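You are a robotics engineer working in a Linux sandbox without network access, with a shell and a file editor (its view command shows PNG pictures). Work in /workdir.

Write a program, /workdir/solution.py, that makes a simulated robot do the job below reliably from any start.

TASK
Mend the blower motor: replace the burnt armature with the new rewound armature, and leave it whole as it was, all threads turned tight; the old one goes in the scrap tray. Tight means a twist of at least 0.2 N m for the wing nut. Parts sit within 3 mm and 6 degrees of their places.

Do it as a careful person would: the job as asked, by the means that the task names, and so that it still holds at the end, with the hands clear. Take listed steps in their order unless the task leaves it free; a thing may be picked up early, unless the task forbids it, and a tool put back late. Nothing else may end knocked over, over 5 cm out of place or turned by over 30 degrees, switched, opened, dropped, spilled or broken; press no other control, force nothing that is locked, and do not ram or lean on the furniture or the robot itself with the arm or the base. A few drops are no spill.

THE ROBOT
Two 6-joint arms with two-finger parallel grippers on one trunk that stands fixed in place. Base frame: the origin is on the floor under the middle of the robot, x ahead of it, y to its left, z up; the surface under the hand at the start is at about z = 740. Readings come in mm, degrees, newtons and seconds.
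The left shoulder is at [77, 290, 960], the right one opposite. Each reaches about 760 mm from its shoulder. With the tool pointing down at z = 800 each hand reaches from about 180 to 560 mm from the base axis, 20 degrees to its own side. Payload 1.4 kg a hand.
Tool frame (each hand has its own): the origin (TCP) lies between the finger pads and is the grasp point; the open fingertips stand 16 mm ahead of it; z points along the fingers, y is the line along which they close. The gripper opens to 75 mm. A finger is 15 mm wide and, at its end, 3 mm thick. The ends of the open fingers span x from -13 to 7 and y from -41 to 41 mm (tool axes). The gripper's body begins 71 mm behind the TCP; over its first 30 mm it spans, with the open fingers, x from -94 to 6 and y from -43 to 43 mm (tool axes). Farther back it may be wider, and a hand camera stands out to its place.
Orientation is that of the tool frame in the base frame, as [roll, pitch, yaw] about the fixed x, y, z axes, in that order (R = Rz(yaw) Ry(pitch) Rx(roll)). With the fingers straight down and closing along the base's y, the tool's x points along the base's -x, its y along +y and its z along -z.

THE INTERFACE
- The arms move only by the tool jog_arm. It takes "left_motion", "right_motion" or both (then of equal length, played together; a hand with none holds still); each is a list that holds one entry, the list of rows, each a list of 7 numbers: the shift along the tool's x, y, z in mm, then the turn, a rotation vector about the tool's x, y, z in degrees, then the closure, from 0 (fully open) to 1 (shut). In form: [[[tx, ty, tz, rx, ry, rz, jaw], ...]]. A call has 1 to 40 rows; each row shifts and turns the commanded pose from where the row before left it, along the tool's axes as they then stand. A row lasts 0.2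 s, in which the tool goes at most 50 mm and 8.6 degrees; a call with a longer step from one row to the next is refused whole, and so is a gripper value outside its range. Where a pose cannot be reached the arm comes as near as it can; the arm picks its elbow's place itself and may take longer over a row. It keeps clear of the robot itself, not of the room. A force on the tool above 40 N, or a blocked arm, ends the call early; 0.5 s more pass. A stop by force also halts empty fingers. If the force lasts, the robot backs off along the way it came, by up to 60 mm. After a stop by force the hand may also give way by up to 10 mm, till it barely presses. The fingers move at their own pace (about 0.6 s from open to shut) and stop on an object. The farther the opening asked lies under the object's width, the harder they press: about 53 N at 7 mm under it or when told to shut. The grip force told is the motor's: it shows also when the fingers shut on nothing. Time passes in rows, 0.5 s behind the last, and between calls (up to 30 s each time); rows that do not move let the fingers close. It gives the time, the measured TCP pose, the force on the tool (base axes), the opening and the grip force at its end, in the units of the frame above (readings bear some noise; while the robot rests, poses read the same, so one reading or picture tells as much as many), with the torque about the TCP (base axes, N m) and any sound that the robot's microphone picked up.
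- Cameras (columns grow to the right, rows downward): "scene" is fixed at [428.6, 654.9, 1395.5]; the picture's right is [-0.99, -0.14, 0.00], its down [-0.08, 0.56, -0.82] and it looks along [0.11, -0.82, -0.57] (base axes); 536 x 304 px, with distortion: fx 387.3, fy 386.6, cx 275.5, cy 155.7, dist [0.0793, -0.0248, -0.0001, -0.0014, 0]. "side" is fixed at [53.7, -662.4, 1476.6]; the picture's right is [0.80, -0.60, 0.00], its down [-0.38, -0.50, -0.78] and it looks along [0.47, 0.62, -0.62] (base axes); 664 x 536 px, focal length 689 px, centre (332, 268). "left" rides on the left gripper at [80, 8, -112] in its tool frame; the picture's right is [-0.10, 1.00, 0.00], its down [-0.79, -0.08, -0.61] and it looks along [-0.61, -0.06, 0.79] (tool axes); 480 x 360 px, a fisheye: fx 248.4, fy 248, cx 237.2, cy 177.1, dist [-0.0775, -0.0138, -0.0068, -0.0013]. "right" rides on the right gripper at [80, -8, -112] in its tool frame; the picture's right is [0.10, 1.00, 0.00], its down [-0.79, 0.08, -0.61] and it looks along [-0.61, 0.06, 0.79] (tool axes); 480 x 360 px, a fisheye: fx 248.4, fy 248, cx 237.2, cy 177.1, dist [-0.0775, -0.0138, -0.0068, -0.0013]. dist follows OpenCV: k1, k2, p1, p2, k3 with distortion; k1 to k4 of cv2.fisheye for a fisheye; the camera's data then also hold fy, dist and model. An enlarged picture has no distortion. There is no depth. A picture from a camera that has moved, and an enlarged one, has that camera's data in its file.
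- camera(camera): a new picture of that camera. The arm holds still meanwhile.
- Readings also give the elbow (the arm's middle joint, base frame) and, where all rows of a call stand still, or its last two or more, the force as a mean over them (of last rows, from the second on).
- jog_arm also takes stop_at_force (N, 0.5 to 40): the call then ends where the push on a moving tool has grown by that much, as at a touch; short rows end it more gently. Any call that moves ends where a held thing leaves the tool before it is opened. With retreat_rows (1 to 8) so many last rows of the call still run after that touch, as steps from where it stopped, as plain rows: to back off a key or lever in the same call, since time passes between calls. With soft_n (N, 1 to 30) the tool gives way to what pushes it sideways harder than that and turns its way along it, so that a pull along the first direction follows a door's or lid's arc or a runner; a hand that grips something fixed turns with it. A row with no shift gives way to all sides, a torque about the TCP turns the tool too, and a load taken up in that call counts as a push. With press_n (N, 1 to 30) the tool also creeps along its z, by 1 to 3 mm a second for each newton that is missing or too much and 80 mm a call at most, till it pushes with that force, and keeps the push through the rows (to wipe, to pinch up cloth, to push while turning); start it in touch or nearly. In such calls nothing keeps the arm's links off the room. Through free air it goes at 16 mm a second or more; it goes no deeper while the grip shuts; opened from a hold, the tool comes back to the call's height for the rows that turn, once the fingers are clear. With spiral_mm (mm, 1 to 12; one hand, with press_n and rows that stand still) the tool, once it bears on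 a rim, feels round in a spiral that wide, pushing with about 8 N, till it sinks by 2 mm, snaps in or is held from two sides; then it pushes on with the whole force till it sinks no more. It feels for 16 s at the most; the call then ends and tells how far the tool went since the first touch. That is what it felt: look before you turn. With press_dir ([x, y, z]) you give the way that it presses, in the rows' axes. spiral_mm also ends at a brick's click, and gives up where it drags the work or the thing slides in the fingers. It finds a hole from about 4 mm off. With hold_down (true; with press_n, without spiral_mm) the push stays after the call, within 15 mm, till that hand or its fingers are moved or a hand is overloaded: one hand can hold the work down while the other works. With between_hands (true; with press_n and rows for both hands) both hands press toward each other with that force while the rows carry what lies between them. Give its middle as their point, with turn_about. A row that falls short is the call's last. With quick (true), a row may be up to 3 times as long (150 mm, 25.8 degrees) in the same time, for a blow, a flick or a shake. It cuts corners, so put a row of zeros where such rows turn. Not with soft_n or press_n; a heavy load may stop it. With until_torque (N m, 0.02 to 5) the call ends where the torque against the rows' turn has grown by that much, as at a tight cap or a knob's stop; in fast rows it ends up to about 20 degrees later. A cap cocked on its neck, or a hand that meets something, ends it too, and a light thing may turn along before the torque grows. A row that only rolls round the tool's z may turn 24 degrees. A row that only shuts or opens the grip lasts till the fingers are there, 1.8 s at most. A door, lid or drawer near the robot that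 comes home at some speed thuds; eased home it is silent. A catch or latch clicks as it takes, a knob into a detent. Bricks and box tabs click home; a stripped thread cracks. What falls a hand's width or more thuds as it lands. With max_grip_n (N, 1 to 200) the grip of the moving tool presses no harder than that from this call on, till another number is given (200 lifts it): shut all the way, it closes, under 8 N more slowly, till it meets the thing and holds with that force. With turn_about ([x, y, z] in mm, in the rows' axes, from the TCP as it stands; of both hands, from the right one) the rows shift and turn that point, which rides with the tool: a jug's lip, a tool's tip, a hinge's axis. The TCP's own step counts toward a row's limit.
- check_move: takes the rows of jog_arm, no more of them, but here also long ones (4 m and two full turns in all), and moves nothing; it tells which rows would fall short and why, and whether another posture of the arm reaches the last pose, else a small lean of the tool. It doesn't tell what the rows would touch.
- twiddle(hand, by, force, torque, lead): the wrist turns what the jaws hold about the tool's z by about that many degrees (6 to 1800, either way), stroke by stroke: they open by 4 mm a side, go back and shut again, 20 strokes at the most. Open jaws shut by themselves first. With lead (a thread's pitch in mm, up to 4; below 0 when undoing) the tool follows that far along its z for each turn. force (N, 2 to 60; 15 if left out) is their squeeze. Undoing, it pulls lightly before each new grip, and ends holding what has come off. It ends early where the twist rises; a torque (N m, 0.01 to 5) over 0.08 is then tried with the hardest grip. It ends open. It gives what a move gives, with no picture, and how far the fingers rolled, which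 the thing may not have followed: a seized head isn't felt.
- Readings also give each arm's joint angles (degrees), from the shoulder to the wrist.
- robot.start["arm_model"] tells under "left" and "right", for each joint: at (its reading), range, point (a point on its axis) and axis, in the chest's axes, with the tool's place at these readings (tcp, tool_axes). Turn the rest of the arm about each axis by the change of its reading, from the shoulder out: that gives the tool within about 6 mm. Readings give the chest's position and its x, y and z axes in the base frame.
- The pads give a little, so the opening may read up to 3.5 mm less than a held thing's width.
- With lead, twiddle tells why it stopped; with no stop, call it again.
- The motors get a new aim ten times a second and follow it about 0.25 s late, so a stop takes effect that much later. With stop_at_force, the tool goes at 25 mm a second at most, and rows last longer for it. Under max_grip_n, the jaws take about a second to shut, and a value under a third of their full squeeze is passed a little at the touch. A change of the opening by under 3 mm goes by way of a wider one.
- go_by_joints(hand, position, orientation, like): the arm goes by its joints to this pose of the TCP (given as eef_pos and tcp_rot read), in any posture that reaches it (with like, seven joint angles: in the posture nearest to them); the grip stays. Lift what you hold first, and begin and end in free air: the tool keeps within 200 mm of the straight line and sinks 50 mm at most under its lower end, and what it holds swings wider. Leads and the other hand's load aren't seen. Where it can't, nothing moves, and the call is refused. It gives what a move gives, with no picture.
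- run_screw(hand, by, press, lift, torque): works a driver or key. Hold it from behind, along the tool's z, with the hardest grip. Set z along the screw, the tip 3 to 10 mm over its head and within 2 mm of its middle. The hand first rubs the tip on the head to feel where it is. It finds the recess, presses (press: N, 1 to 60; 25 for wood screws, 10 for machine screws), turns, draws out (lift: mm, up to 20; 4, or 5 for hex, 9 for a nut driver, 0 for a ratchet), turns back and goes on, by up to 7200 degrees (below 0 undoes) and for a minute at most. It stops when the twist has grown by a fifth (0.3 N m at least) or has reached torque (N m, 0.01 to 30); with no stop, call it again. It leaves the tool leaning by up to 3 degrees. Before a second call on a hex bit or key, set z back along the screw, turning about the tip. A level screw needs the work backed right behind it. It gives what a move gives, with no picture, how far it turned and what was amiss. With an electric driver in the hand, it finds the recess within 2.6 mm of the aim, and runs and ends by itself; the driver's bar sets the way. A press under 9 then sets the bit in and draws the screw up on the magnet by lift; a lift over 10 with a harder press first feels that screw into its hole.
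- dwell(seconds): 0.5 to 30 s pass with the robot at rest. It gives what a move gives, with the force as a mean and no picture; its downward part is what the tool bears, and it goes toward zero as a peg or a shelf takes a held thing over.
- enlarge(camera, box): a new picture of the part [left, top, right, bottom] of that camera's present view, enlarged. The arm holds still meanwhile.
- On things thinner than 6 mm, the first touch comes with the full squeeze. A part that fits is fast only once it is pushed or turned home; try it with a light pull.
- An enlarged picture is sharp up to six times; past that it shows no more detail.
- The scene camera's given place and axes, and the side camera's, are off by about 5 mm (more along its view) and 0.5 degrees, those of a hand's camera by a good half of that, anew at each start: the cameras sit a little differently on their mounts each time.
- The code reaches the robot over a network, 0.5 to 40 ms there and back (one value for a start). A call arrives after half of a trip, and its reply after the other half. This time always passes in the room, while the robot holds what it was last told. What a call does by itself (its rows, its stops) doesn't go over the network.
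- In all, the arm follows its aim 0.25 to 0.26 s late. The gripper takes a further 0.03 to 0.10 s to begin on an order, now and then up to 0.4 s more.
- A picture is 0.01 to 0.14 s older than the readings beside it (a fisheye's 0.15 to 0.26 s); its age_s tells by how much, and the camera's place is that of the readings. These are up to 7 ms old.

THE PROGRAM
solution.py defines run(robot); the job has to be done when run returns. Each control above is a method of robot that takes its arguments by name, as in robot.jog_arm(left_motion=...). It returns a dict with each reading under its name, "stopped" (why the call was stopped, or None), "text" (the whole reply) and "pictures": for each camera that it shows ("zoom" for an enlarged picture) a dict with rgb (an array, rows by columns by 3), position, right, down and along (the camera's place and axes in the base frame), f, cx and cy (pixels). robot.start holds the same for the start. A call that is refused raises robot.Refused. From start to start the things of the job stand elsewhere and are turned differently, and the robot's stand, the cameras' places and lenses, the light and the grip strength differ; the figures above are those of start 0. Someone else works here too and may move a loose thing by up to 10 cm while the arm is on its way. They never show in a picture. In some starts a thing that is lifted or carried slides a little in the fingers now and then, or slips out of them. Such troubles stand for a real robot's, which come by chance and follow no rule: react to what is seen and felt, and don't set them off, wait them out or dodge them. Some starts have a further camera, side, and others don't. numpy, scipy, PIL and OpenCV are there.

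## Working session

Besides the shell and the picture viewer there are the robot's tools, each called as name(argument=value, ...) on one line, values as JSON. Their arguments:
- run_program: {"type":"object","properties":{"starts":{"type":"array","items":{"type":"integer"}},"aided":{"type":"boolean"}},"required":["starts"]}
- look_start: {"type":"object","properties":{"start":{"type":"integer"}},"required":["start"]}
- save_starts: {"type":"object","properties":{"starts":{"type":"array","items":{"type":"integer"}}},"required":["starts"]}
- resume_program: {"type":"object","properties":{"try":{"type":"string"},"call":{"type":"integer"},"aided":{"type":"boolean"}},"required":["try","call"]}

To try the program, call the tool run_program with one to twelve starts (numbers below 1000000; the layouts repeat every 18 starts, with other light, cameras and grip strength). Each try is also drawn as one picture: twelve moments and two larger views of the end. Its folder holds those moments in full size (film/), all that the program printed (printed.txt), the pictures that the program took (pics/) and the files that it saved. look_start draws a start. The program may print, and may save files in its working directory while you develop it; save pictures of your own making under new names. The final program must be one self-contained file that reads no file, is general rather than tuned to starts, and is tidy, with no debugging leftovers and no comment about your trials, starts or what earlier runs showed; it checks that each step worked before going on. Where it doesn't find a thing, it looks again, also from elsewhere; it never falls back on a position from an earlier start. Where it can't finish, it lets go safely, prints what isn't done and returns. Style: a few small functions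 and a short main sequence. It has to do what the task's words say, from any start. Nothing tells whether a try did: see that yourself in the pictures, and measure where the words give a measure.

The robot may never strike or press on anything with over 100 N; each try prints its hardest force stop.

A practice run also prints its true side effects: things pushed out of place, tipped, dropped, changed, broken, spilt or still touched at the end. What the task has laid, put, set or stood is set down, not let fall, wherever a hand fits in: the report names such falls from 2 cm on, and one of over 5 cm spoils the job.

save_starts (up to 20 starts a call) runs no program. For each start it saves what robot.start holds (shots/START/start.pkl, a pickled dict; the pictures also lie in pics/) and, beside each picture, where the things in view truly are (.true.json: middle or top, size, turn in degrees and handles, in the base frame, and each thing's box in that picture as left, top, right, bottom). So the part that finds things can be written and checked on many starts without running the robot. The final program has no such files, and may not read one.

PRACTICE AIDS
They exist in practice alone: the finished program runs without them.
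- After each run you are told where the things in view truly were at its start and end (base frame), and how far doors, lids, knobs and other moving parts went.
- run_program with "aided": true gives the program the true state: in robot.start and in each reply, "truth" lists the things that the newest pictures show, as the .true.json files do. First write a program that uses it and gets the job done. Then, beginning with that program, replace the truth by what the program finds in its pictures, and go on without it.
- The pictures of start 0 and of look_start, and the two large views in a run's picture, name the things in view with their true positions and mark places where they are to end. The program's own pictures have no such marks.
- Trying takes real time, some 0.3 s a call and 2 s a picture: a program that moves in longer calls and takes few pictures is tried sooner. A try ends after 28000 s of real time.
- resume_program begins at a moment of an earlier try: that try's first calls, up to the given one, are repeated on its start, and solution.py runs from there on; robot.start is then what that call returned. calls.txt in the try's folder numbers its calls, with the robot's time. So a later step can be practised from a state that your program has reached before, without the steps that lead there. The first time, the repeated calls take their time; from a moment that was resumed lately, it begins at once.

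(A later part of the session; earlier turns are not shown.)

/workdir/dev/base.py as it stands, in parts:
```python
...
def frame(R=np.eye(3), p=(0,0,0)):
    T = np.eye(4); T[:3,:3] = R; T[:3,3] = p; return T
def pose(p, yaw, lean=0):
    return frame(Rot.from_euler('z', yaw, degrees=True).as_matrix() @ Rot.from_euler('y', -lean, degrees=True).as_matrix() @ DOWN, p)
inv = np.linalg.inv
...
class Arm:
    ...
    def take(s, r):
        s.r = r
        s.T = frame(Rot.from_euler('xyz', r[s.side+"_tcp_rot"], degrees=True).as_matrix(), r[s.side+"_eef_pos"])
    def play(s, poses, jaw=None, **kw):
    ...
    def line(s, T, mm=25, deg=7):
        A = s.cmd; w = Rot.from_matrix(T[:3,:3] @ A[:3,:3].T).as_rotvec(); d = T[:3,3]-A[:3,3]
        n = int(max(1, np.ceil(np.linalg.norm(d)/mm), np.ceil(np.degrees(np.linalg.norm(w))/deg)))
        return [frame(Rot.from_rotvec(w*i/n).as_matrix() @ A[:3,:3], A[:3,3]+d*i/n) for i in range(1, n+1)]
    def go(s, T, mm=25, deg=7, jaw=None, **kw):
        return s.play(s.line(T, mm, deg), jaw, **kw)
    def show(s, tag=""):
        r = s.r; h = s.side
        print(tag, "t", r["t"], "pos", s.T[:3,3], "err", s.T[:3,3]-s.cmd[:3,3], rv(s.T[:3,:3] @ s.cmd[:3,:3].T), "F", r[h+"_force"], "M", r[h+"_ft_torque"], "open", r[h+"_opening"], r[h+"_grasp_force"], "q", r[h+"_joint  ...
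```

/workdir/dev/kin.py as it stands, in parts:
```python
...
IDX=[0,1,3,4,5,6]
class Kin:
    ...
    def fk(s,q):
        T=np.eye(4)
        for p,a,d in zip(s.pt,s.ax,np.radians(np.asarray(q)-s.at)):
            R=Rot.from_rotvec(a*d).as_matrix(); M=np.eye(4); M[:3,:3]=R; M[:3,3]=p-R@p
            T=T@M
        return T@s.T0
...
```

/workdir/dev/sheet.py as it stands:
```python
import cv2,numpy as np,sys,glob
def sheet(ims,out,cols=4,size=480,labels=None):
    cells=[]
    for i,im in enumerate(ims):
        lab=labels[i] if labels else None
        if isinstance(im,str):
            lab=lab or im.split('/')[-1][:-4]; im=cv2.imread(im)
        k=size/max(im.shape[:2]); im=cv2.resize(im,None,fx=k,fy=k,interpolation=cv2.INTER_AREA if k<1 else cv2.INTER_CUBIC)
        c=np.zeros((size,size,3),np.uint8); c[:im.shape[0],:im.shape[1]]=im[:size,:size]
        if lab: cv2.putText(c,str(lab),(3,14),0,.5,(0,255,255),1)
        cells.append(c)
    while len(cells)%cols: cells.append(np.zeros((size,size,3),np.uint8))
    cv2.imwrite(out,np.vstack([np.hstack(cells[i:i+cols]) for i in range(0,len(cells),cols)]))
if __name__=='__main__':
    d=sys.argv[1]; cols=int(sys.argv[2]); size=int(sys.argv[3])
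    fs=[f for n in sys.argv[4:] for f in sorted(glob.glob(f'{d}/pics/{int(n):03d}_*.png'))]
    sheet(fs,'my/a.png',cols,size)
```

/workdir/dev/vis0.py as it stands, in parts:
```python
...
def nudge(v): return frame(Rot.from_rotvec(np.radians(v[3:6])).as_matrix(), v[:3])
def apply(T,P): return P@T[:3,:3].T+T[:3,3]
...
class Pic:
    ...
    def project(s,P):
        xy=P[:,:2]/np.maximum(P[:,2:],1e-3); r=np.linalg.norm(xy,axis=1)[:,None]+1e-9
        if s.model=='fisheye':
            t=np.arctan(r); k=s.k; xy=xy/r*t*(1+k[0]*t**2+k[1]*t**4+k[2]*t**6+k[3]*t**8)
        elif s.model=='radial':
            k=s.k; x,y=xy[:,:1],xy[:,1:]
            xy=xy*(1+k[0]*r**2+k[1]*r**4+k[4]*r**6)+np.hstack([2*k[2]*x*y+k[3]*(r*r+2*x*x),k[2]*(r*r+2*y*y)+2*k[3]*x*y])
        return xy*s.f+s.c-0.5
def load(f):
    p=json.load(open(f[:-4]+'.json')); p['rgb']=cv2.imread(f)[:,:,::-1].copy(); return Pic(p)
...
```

View /workdir/my/a.png

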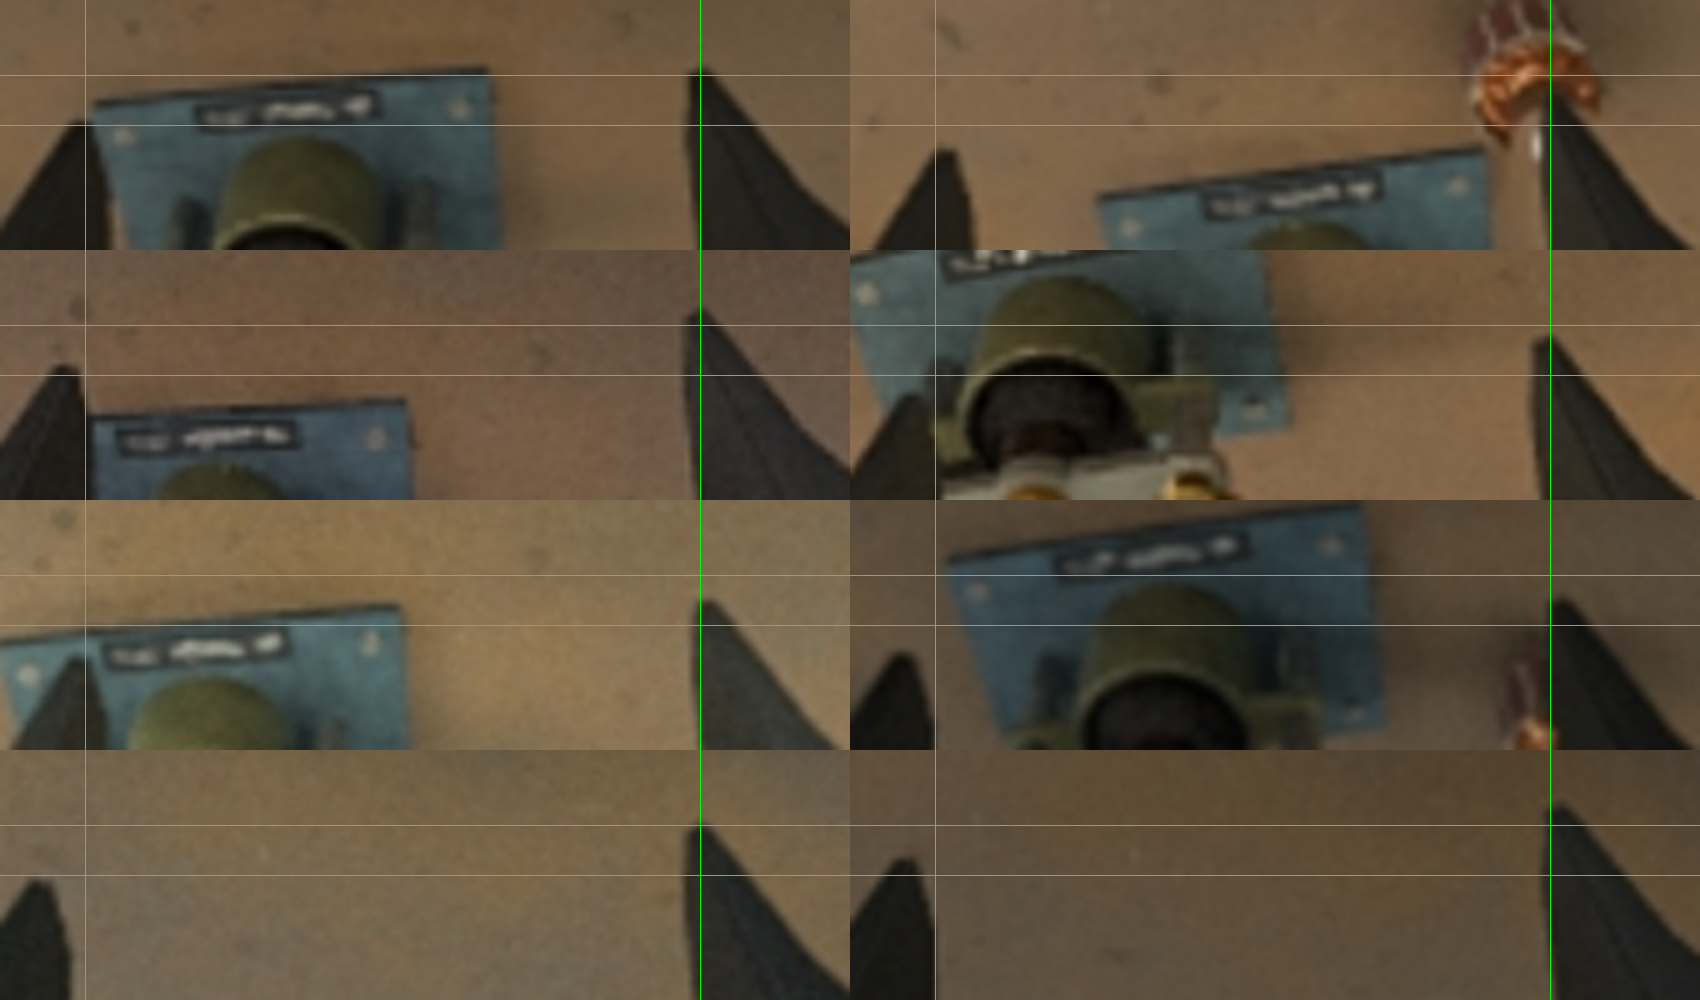

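```bash
cd /workdir && cat > dev/err3.py <<'EOF'
from geo0 import *
from kin import *
import pickle
np.set_printoptions(precision=2,suppress=True,linewidth=170)
D,V=pickle.load(open('my/poses1.pkl','rb')); M=frame(p=(497,70,740))
logs=pickle.load(open('runs/003_start0/log.pkl','rb'))+pickle.load(open('runs/004_start0/log.pkl','rb'))
k=Kin(pickle.load(open('shots/0/start.pkl','rb')),'left')
X0=frame(Rot.from_rotvec(np.radians([-28.42,-31.36,91.78])).as_matrix(),(80,8,-112))
obs=[]
def vec(T): return np.r_[T[:3,3],np.degrees(Rot.from_matrix(T[:3,:3]).as_rotvec())]
for f,T in V:
    p=load(f); C=M@inv(T)
    if p.f[0]>2000: continue
    l=min(logs,key=lambda l:np.linalg.norm(l[3]['position']-p.T[:3,3])); q=np.array(l[2])[IDX]
    obs.append((q,l[0],C)); print('fk-read',vec(inv(l[0])@k.fk(q)))
def delta(q,x):
    a2=np.radians(q[1]); a3=np.radians(q[1]+q[2]-90); a4=np.radians(q[1]+q[2]+q[3]-180)
    d=x[:6].copy(); d[1]+=x[12]*np.sin(a2)+x[13]*np.cos(a3); d[2]+=x[14]*np.cos(a3); d[3]+=x[15]*np.sin(a4); d[4]+=x[16]*np.cos(np.radians(q[4]))
    return d
def res(x,s):
    r=[vec(inv(Tr@inv(k.fk(q))@k.fk(q+delta(q,x))@nudge(x[6:12]))@C@inv(X0))*[1,1,1,4,4,4] for q,Tr,C in obs]
    return np.r_[np.ravel(r),0.3*x/s]
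for s in (np.r_[[3]*6,3,3,3,1,1,1,[1e-3]*5],np.r_[[3]*6,3,3,3,1,1,1,[2]*5]):
    x=least_squares(res,np.zeros(17),args=(s,)).x; print(x); print(res(x,s)[:-17].reshape(-1,6)/[1,1,1,4,4,4])
EOF
python3 dev/err3.py
cat dev/base.py - > solution.py <<'EOF'
def run(robot):
    L = Arm(robot, "left"); R = Arm(robot, "right")
    log=[]
    def shot(box=None, cam="left"):
        r = robot.camera(camera=cam) if box is None else robot.enlarge(camera=cam, box=box)
        p = list(r["pictures"].values())[0]; L.take(r); R.take(r)
        log.append((L.T.copy(), R.T.copy(), L.r["left_opening"], L.r["right_opening"], cam, p))
    def px(cam,P):
        p=robot.start["pictures"][cam]; d=P-p["position"]; z=d@p["along"]
        return p["cx"]+p["f"]*(d@p["right"])/z, p["cy"]+p["f"]*(d@p["down"])/z
    R.go(pose((330,-330,930),0,15))
    L.go(pose((380,-30,960),-30,30))
    for yaw,lean,jaw in [(-37,0,0),(-37,0,1),(-80,15,0.6),(-127,30,0.6),(0,10,1)]:
        L.go(pose((380,-60,880),yaw,lean),jaw=jaw); L.play([L.cmd]*3); L.show()
        u,v=px("side",(L.T@[-25,0,-30,1])[:3]); shot([u-55,v-45,u+55,v+45],"side")
    L.go(pose((340,150,900),0,10)); L.go(pose((330,-20,830),0,15),jaw=0.7); L.play([L.cmd]*3)
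    R.go(pose((330,-200,900),45,35));R.go(pose((340,-130,870),90,45)); R.play([R.cmd]*3); R.show()
    shot(None,"right"); shot([150,30,330,210],"right")
    R.go(pose((330,-250,900),45,35)); 
    L.go(pose((330,100,900),0,0))
    for j in (0,0.4,0.8,1):
        L.play([L.cmd]*5, jaw=j); R.play([R.cmd]*5, jaw=j)
        shot([130,100,350,320]); shot([130,100,350,320],"right")
    pickle.dump(log, open("log.pkl","wb"))
EOF
```

```text
fk-read [ 0.25  0.03 -0.16  0.    0.01  0.03]
fk-read [ 0.1  -0.38 -0.08  0.03 -0.08 -0.03]
fk-read [ 0.36  0.33 -0.15  0.    0.01 -0.02]
fk-read [ 0.21  0.2   0.04 -0.01 -0.02 -0.02]
fk-read [ 0.69 -0.07  0.32  0.06  0.09  0.03]
fk-read [-0.14 -0.08 -0.58  0.04 -0.04 -0.01]
fk-read [ 0.36 -0.12  0.06 -0.04 -0.03 -0.01]
fk-read [ 0.52  0.01 -0.01  0.01  0.02 -0.04]
fk-read [ 0.13 -0.12 -0.19  0.    0.01  0.04]
fk-read [ 0.13  0.08 -0.23 -0.03  0.02 -0.03]
[ 0.61 -3.22  4.01 -3.57 -0.24 -0.15  3.6  -1.11  1.54 -0.1  -0.11  0.11  0.    0.    0.    0.    0.  ]
[[-0.43 -2.95 -2.23 -0.15 -0.27  0.65]
 [-0.74  0.11 -1.55  0.17 -0.21 -0.08]
 [-0.12  1.48 -1.4  -0.13 -0.1   0.09]
 [-0.32 -0.53 -0.6   0.13  0.04  0.14]
 [-0.53  0.67 -0.15  0.11  0.16 -0.05]
 [-1.26 -0.91 -1.44 -0.1   0.04 -0.  ]
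 [ 0.5  -0.18  0.14 -0.13  0.05  0.17]
 [ 0.98 -2.21  2.01 -0.24  0.24 -0.16]
 [ 0.82  3.33  2.04  0.07  0.21 -0.46]
 [ 1.13  1.19  3.2   0.27 -0.16 -0.3 ]]
[ 0.58 -4.27  3.9  -3.56 -0.3  -0.18  3.06 -1.05  2.44 -0.21 -0.31  0.11  2.12 -0.6   0.21 -0.66  0.89]
[[ 0.61 -2.11 -1.87 -0.49 -0.39  0.57]
 [-0.47 -0.05 -0.42  0.11 -0.09 -0.08]
 [-0.19  1.53 -0.79  0.06 -0.05  0.1 ]
 [-0.42 -0.7   0.07  0.15  0.13  0.14]
 [-0.45  0.46  0.83  0.04  0.2  -0.06]
 [-0.33 -0.92  0.55 -0.28  0.18  0.02]
 [-0.04 -0.02 -0.06 -0.02  0.02  0.21]
 [ 0.07 -1.65  0.22 -0.32  0.17 -0.07]
 [ 0.09  2.65  0.45  0.32  0.02 -0.53]
 [ 1.17  0.8   1.04  0.43 -0.2  -0.29]]
```

run_program(starts=[0])

```text
start 0: the program crashed; ended at 8 s after 5 calls; force stops 0; side effects: none; picture: runs/006_start0/film.png
truly, at the start (base frame, mm): rewound armature middle [634.0, 115.0, 796.0], turned 174.0 degrees; brush bridge middle [497.0, 70.0, 831.0], turned -90.0 degrees; wing nut middle [497.0, 116.0, 848.0], turned -90.0 degrees; wing nut middle [497.0, 24.0, 848.0], turned -90.0 degrees; burnt armature middle [497.0, 70.0, 806.0], turned -90.0 degrees; scrap top [515.0, -350.0, 744.0], turned -90.0 degrees
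truly, at the end (base frame, mm): rewound armature middle [634.0, 115.0, 796.0], turned 174.0 degrees; brush bridge middle [497.0, 70.0, 831.0], turned -90.0 degrees; wing nut middle [497.0, 116.0, 848.0], turned -90.0 degrees; wing nut middle [497.0, 24.0, 848.0], turned -90.0 degrees; burnt armature middle [497.0, 70.0, 806.0], turned -90.0 degrees; scrap top [515.0, -350.0, 744.0], turned -90.0 degrees; scrap tray middle [515.0, -350.0, 755.0], turned -90.0 degrees
 t 7.5 pos [380.6 -56.9 887.7] err [0.6 3.1 7.7] [-2.02 -3.73  0.92] F [2.4, -3.1, 0.2] M [-0.01, -0.03, 0.0] open 75.0 0.1 q [47.5, 66.7, 0.0, 21.9, 87.4, 91.4, 11.4] None
Traceback (most recent call last):
  File "solution.py", line 51, in run
    u,v=px("side",(L.T@[-25,0,-30,1])[:3]); shot([u-55,v-45,u+55,v+45],"side")
                                            ~~~~^^^^^^^^^^^^^^^^^^^^^^^^^^^^^^
  File "solution.py", line 42, in shot
    p = list(r["pictures"].values())[0]; L.take(r); R.take(r)
                                         ~~~~~~^^^
  File "solution.py", line 17, in take
    s.T = frame(Rot.from_euler('xyz', r[s.side+"_tcp_rot"], degrees=True).as_matrix(), r[s.side+"_eef_pos"])
                                      ~^^^^^^^^^^^^^^^^^^^
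KeyError: 'left_tcp_rot'
```

```bash
cd /workdir; python3 -c "
import sys; sys.path.insert(0,'dev')
from sheet import *
fs=sorted(glob.glob('runs/005_start0/pics/*.png'))[4:]
print(fs)
ims=[(255*(cv2.imread(f)/255)**0.6).astype(np.uint8) for f in fs]
sheet([ims[i] for i in [0,1,2,3,4,6]],'my/a.png',3,660)
"
```

```text
[]Traceback (most recent call last):
  File "<string>", line 7, in <module>
    sheet([ims[i] for i in [0,1,2,3,4,6]],'my/a.png',3,660)
           ~~~^^^
IndexError: list index out of range
```

View /workdir/my/a.png

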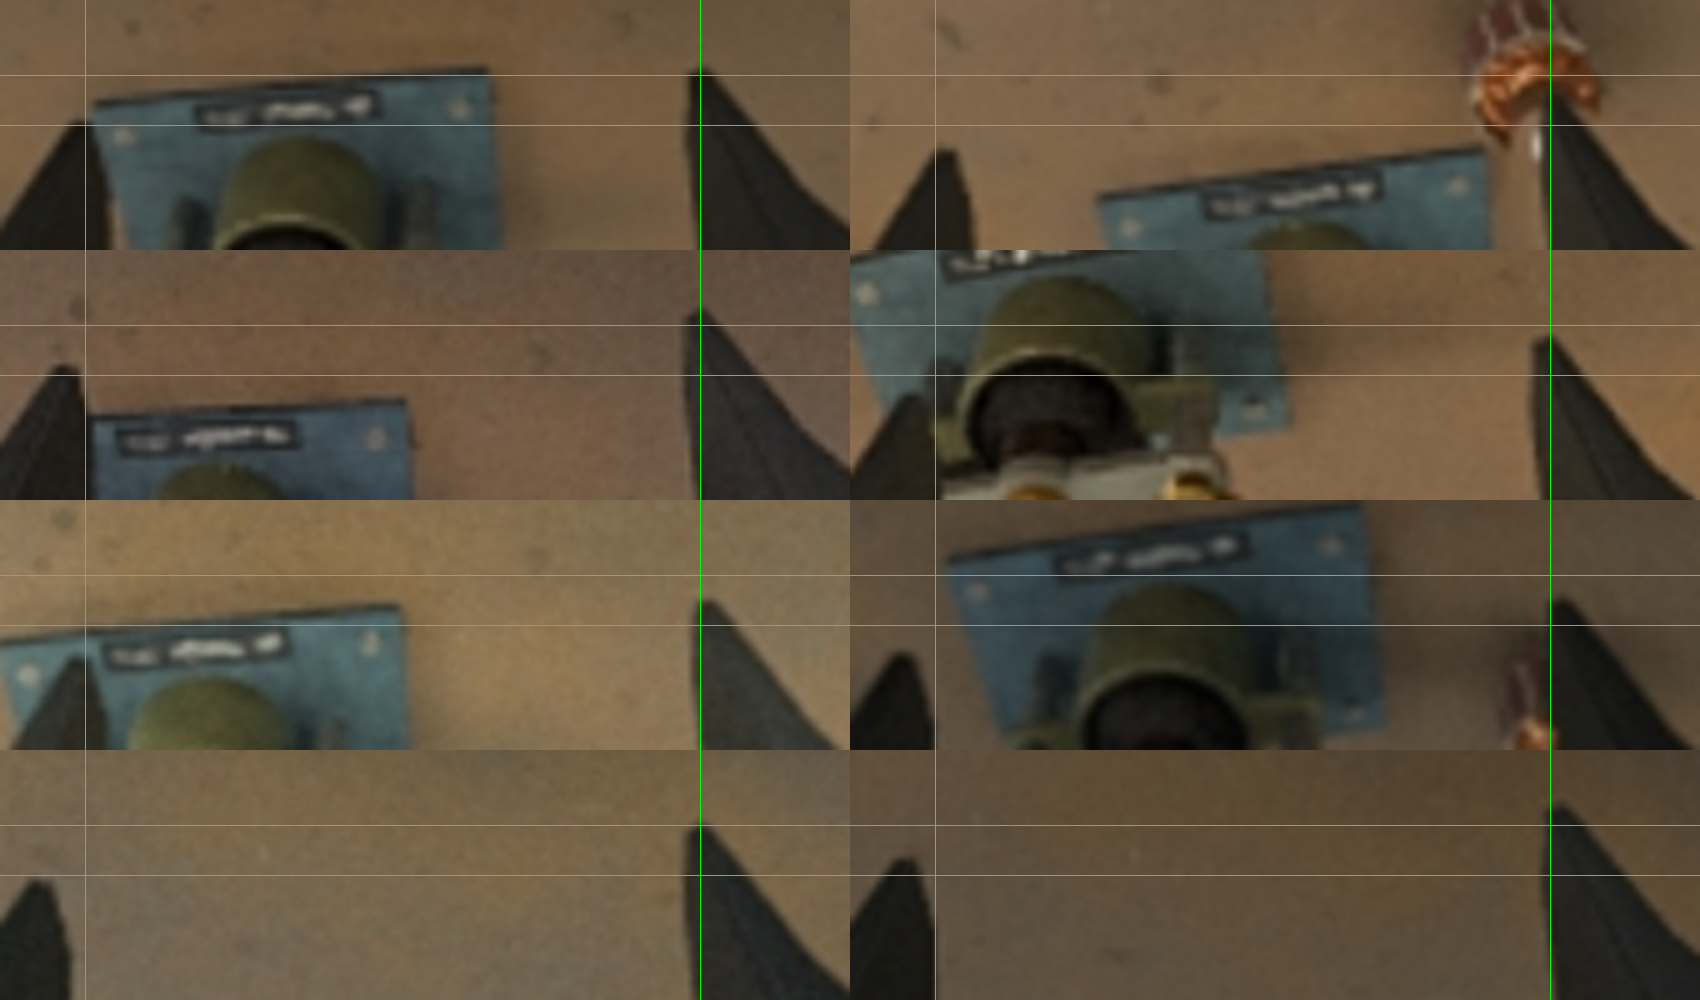

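```bash
cd /workdir && sed -i 's/; L.take(r); R.take(r)$//' solution.py && sed -i 's/for yaw,lean,jaw in \[(-37,0,0),(-37,0,1),/for yaw,lean,jaw in [(-37,10,0),(-37,10,1),/' solution.py && grep -n "yaw,lean,jaw" solution.py
```

```text
49:    for yaw,lean,jaw in [(-37,10,0),(-37,10,1),(-80,15,0.6),(-127,30,0.6),(0,10,1)]:
```

run_program(starts=[0])

```text
start 0: the program ran to its end; ended at 50 s after 43 calls; force stops 0; side effects: none; picture: runs/007_start0/film.png
truly, at the start (base frame, mm): rewound armature middle [634.0, 115.0, 796.0], turned 174.0 degrees; brush bridge middle [497.0, 70.0, 831.0], turned -90.0 degrees; wing nut middle [497.0, 116.0, 848.0], turned -90.0 degrees; wing nut middle [497.0, 24.0, 848.0], turned -90.0 degrees; burnt armature middle [497.0, 70.0, 806.0], turned -90.0 degrees; scrap top [515.0, -350.0, 744.0], turned -90.0 degrees
truly, at the end (base frame, mm): rewound armature middle [634.0, 115.0, 796.0], turned 174.0 degrees; brush bridge middle [497.0, 70.0, 831.0], turned -90.0 degrees; wing nut middle [497.0, 116.0, 848.0], turned -90.0 degrees; wing nut middle [497.0, 24.0, 848.0], turned -90.0 degrees; burnt armature middle [497.0, 70.0, 806.0], turned -90.0 degrees; scrap top [515.0, -350.0, 744.0], turned -90.0 degrees; scrap tray middle [515.0, -350.0, 755.0], turned -90.0 degrees
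 t 7.3 pos [381.6 -58.6 883.1] err [1.6 1.4 3.1] [ 0.15 -0.62  0.49] F [-1.9, 2.4, -0.1] M [0.02, -0.04, 0.02] open 75.0 0.0 q [48.0, 52.6, 0.0, 49.6, 67.7, 92.6, 11.2] None
 t 9.6 pos [381.3 -58.9 883.1] err [1.3 1.1 3.1] [-0.   -0.5   0.35] F [-0.7, 2.2, -0.6] M [0.02, -0.03, 0.03] open 0.0 40.7 q [47.9, 52.6, 0.0, 49.6, 67.7, 92.3, 11.1] None
 t 12.7 pos [380.6 -58.3 875. ] err [ 0.6  1.7 -5. ] [0.85 0.35 0.25] F [3.4, -3.9, 0.2] M [0.05, 0.02, 0.01] open 30.0 0.1 q [48.3, 47.9, 0.0, 59.8, 60.3, 82.5, -30.7] None
 t 16.0 pos [380.  -60.7 884.2] err [ 0.  -0.7  4.2] [-0.05 -0.73  0.45] F [-1.3, 1.6, 0.2] M [0.03, 0.0, -0.01] open 30.0 0.2 q [43.3, 47.8, 0.0, 58.9, 68.9, 60.7, -82.3] None
 t 21.4 pos [380.3 -60.1 883. ] err [ 0.3 -0.1  3. ] [-0.79 -0.1  -0.24] F [-3.0, 2.6, -0.8] M [-0.01, -0.01, -0.04] open 0.0 40.5 q [47.0, 51.9, 0.0, 50.7, 69.8, 96.8, 46.3] None
 t 32.2 pos [ 338.9 -132.5  868.8] err [-1.1 -2.5 -1.2] [-0.3  -0.07 -0.47] F [-0.9, -0.2, 0.5] M [-0.04, -0.02, -0.03] open 75.0 0.2 q [16.4, 7.6, 0.0, 128.0, 28.4, 47.7, -67.0] None
```

```bash
cd /workdir; python3 -c "
import sys; sys.path.insert(0,'dev')
from sheet import *
fs=sorted(glob.glob(sorted(glob.glob('runs/*'))[-1]+'/pics/*.png'))[4:]
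print(fs)
ims=[(255*(cv2.imread(f)/255)**0.6).astype(np.uint8) for f in fs]
sheet([ims[i] for i in [0,1,2,3,4,6]],'my/a.png',3,660)
"
```

```text
['runs/007_start0/pics/006_zoom.png', 'runs/007_start0/pics/009_zoom.png', 'runs/007_start0/pics/013_zoom.png', 'runs/007_start0/pics/016_zoom.png', 'runs/007_start0/pics/020_zoom.png', 'runs/007_start0/pics/029_right.png', 'runs/007_start0/pics/030_zoom.png', 'runs/007_start0/pics/036_zoom.png', 'runs/007_start0/pics/037_zoom.png', 'runs/007_start0/pics/040_zoom.png', 'runs/007_start0/pics/042_zoom.png', 'runs/007_start0/pics/045_zoom.png', 'runs/007_start0/pics/046_zoom.png', 'runs/007_start0/pics/050_zoom.png', 'runs/007_start0/pics/051_zoom.png']
```

View /workdir/my/a.png

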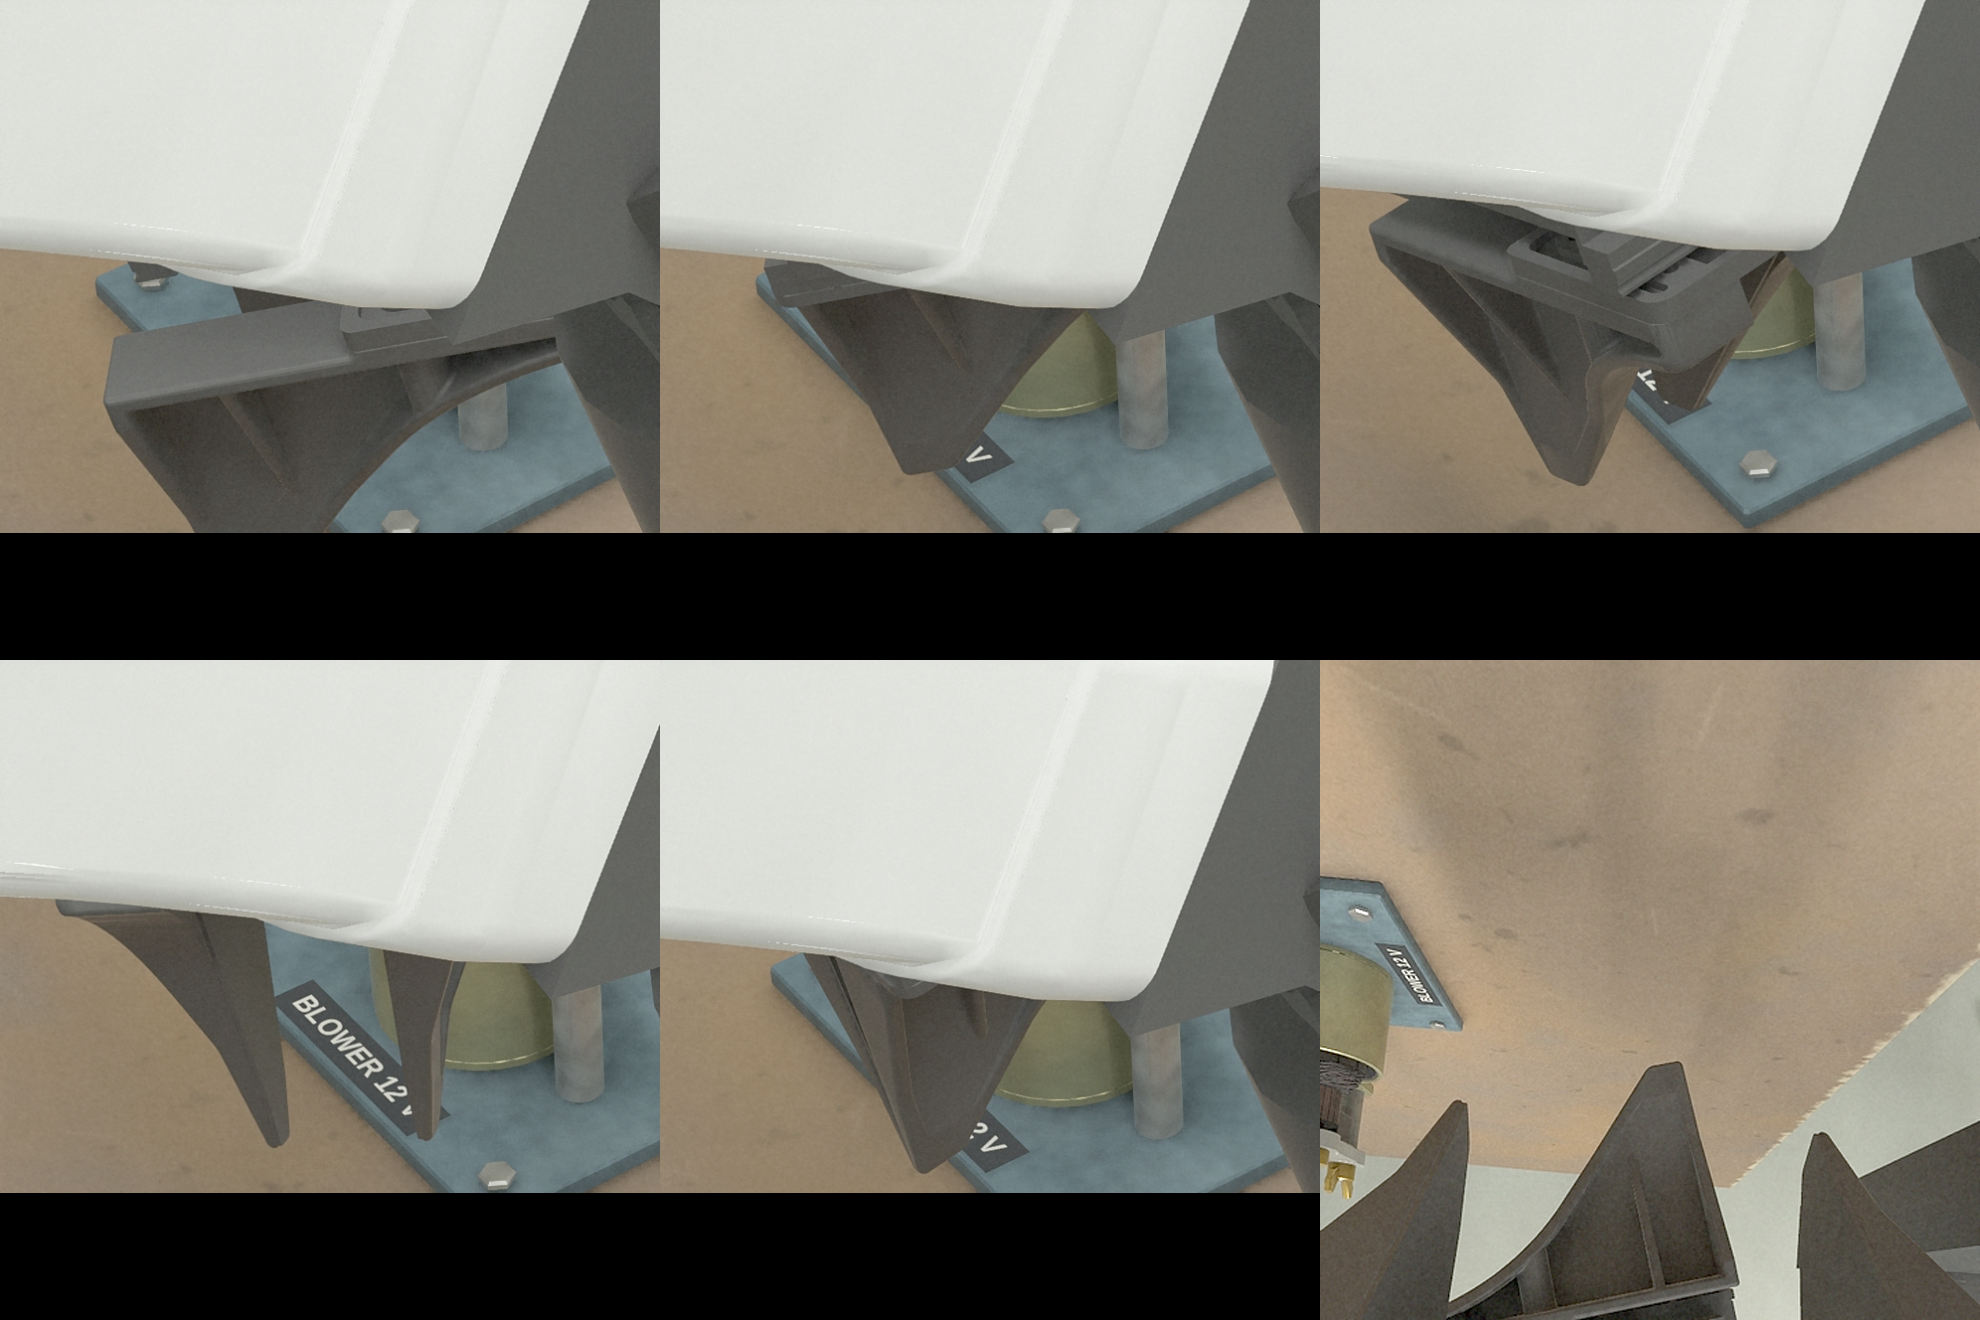

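```bash
cd /workdir && cat > dev/fing0.py <<'EOF'
from vis0 import *
import pickle
log=pickle.load(open('runs/007_start0/log.pkl','rb'))
def rect(i,y):
    TL,TR,oL,oR,cam,p=log[i]; pic=Pic(p)
    xs=np.arange(-100,30,1/6); zs=np.arange(-80,35,1/6); X,Z=np.meshgrid(xs,zs)
    P=np.c_[X.ravel(),np.full(X.size,y*(oL/2+1)),Z.ravel()]
    uv=pic.project(apply(inv(pic.T)@TL,P)).astype(np.float32).reshape(*X.shape,2)
    im=cv2.remap((255*(pic.rgb[:,:,::-1]/255)**.6).astype(np.uint8),uv[...,0],uv[...,1],cv2.INTER_CUBIC)
    for x in range(-100,30,10): cv2.line(im,((x+100)*6,0),((x+100)*6,2000),(0,200*(x!=0),255*(x==0)))
    for z in range(-80,35,10): cv2.line(im,(0,(z+80)*6),(2000,(z+80)*6),(0,200*(z!=0),255*(z==0)))
    return im
cv2.imwrite('my/a.png',np.hstack([rect(6,-1),rect(1,-1)]))
EOF
python3 dev/fing0.py
```

```text
(no output)
```

View /workdir/my/a.png

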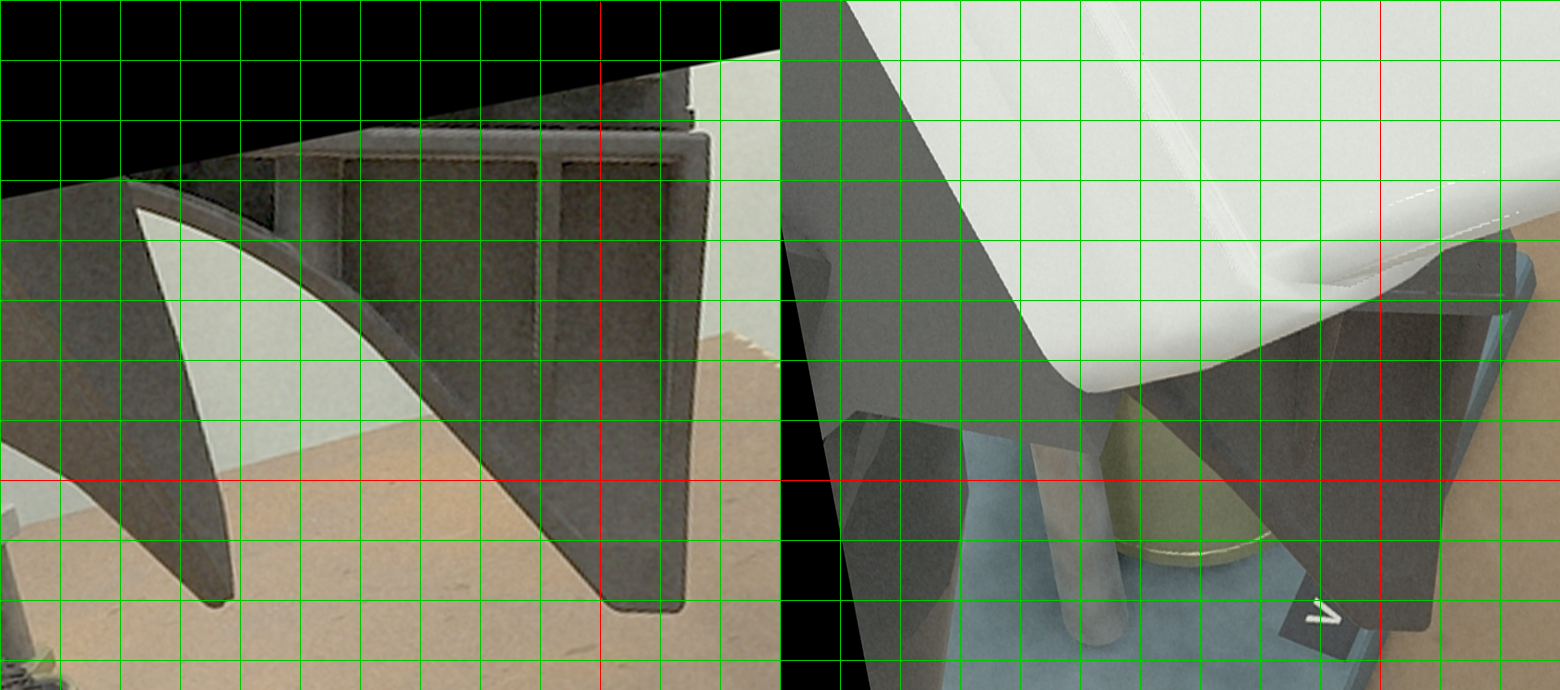

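```bash
cd /workdir && cat dev/base.py - > solution.py <<'EOF'
def run(robot):
    L = Arm(robot, "left"); R = Arm(robot, "right")
    log=[]; moves=[]
    tr={t["name"]:t for t in robot.start["truth"]["things"]} if isinstance(robot.start["truth"],dict) else {t["name"]:t for t in robot.start["truth"]}
    m=np.array(tr["brush bridge"]["centre"])*[1,1,0]
    def shot(A, box, tag):
        r = robot.enlarge(camera=A.side, box=box)
        log.append(dict(tag=tag,side=A.side,T=A.T.copy(),cmd=A.cmd.copy(),q=A.r[A.side+"_joint angles"],o=A.r[A.side+"_opening"],pic=r["pictures"]["zoom"],m=m))
    L.go(pose((300,300,960),0,0)); R.go(pose((300,-300,960),0,0))
    for j in (0.8,0.4,0):
        for A in (L,R):
            A.play([A.cmd]*4, jaw=j); shot(A,[130,100,350,320],"fingers")
    az=np.degrees(np.arctan2(m[1]-300,m[0]-60))
    L.go(pose(m+(-70,0,960),az,25))
    for d,yaw,lean in [((-20,0,915),0,25),((0,46,890),0,15),((0,46,890),-90,15),((0,46,890),-45,15),((0,46,890),90,15),((0,46,890),45,15),((0,46,890),0,15),((0,-46,890),0,18),((0,-46,890),-85,18),((0,-46,890),0,18),((0,-46,890),85,18),((0,0,890),0,18),((0,0,940),0,25),((0,0,890),0,25)]:
        L.go(pose(m+d,az+yaw,lean)); L.play([L.cmd]*2); L.show(str((d,yaw,lean))); shot(L,[130,0,350,220],"motor")
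    for ax in (2,0,1):
        for s in [2]*5+[-2]*7+[2]*2:
            T=L.cmd.copy(); T[ax,3]+=s; L.play([T,T]); L.show(f"{ax} {s}"); moves.append((L.cmd.copy(),L.T.copy(),L.r["left_joint angles"],L.r["left_force"]))
    pickle.dump((robot.start,log,moves), open("log.pkl","wb"))
EOF
```

```text
(no output)
```

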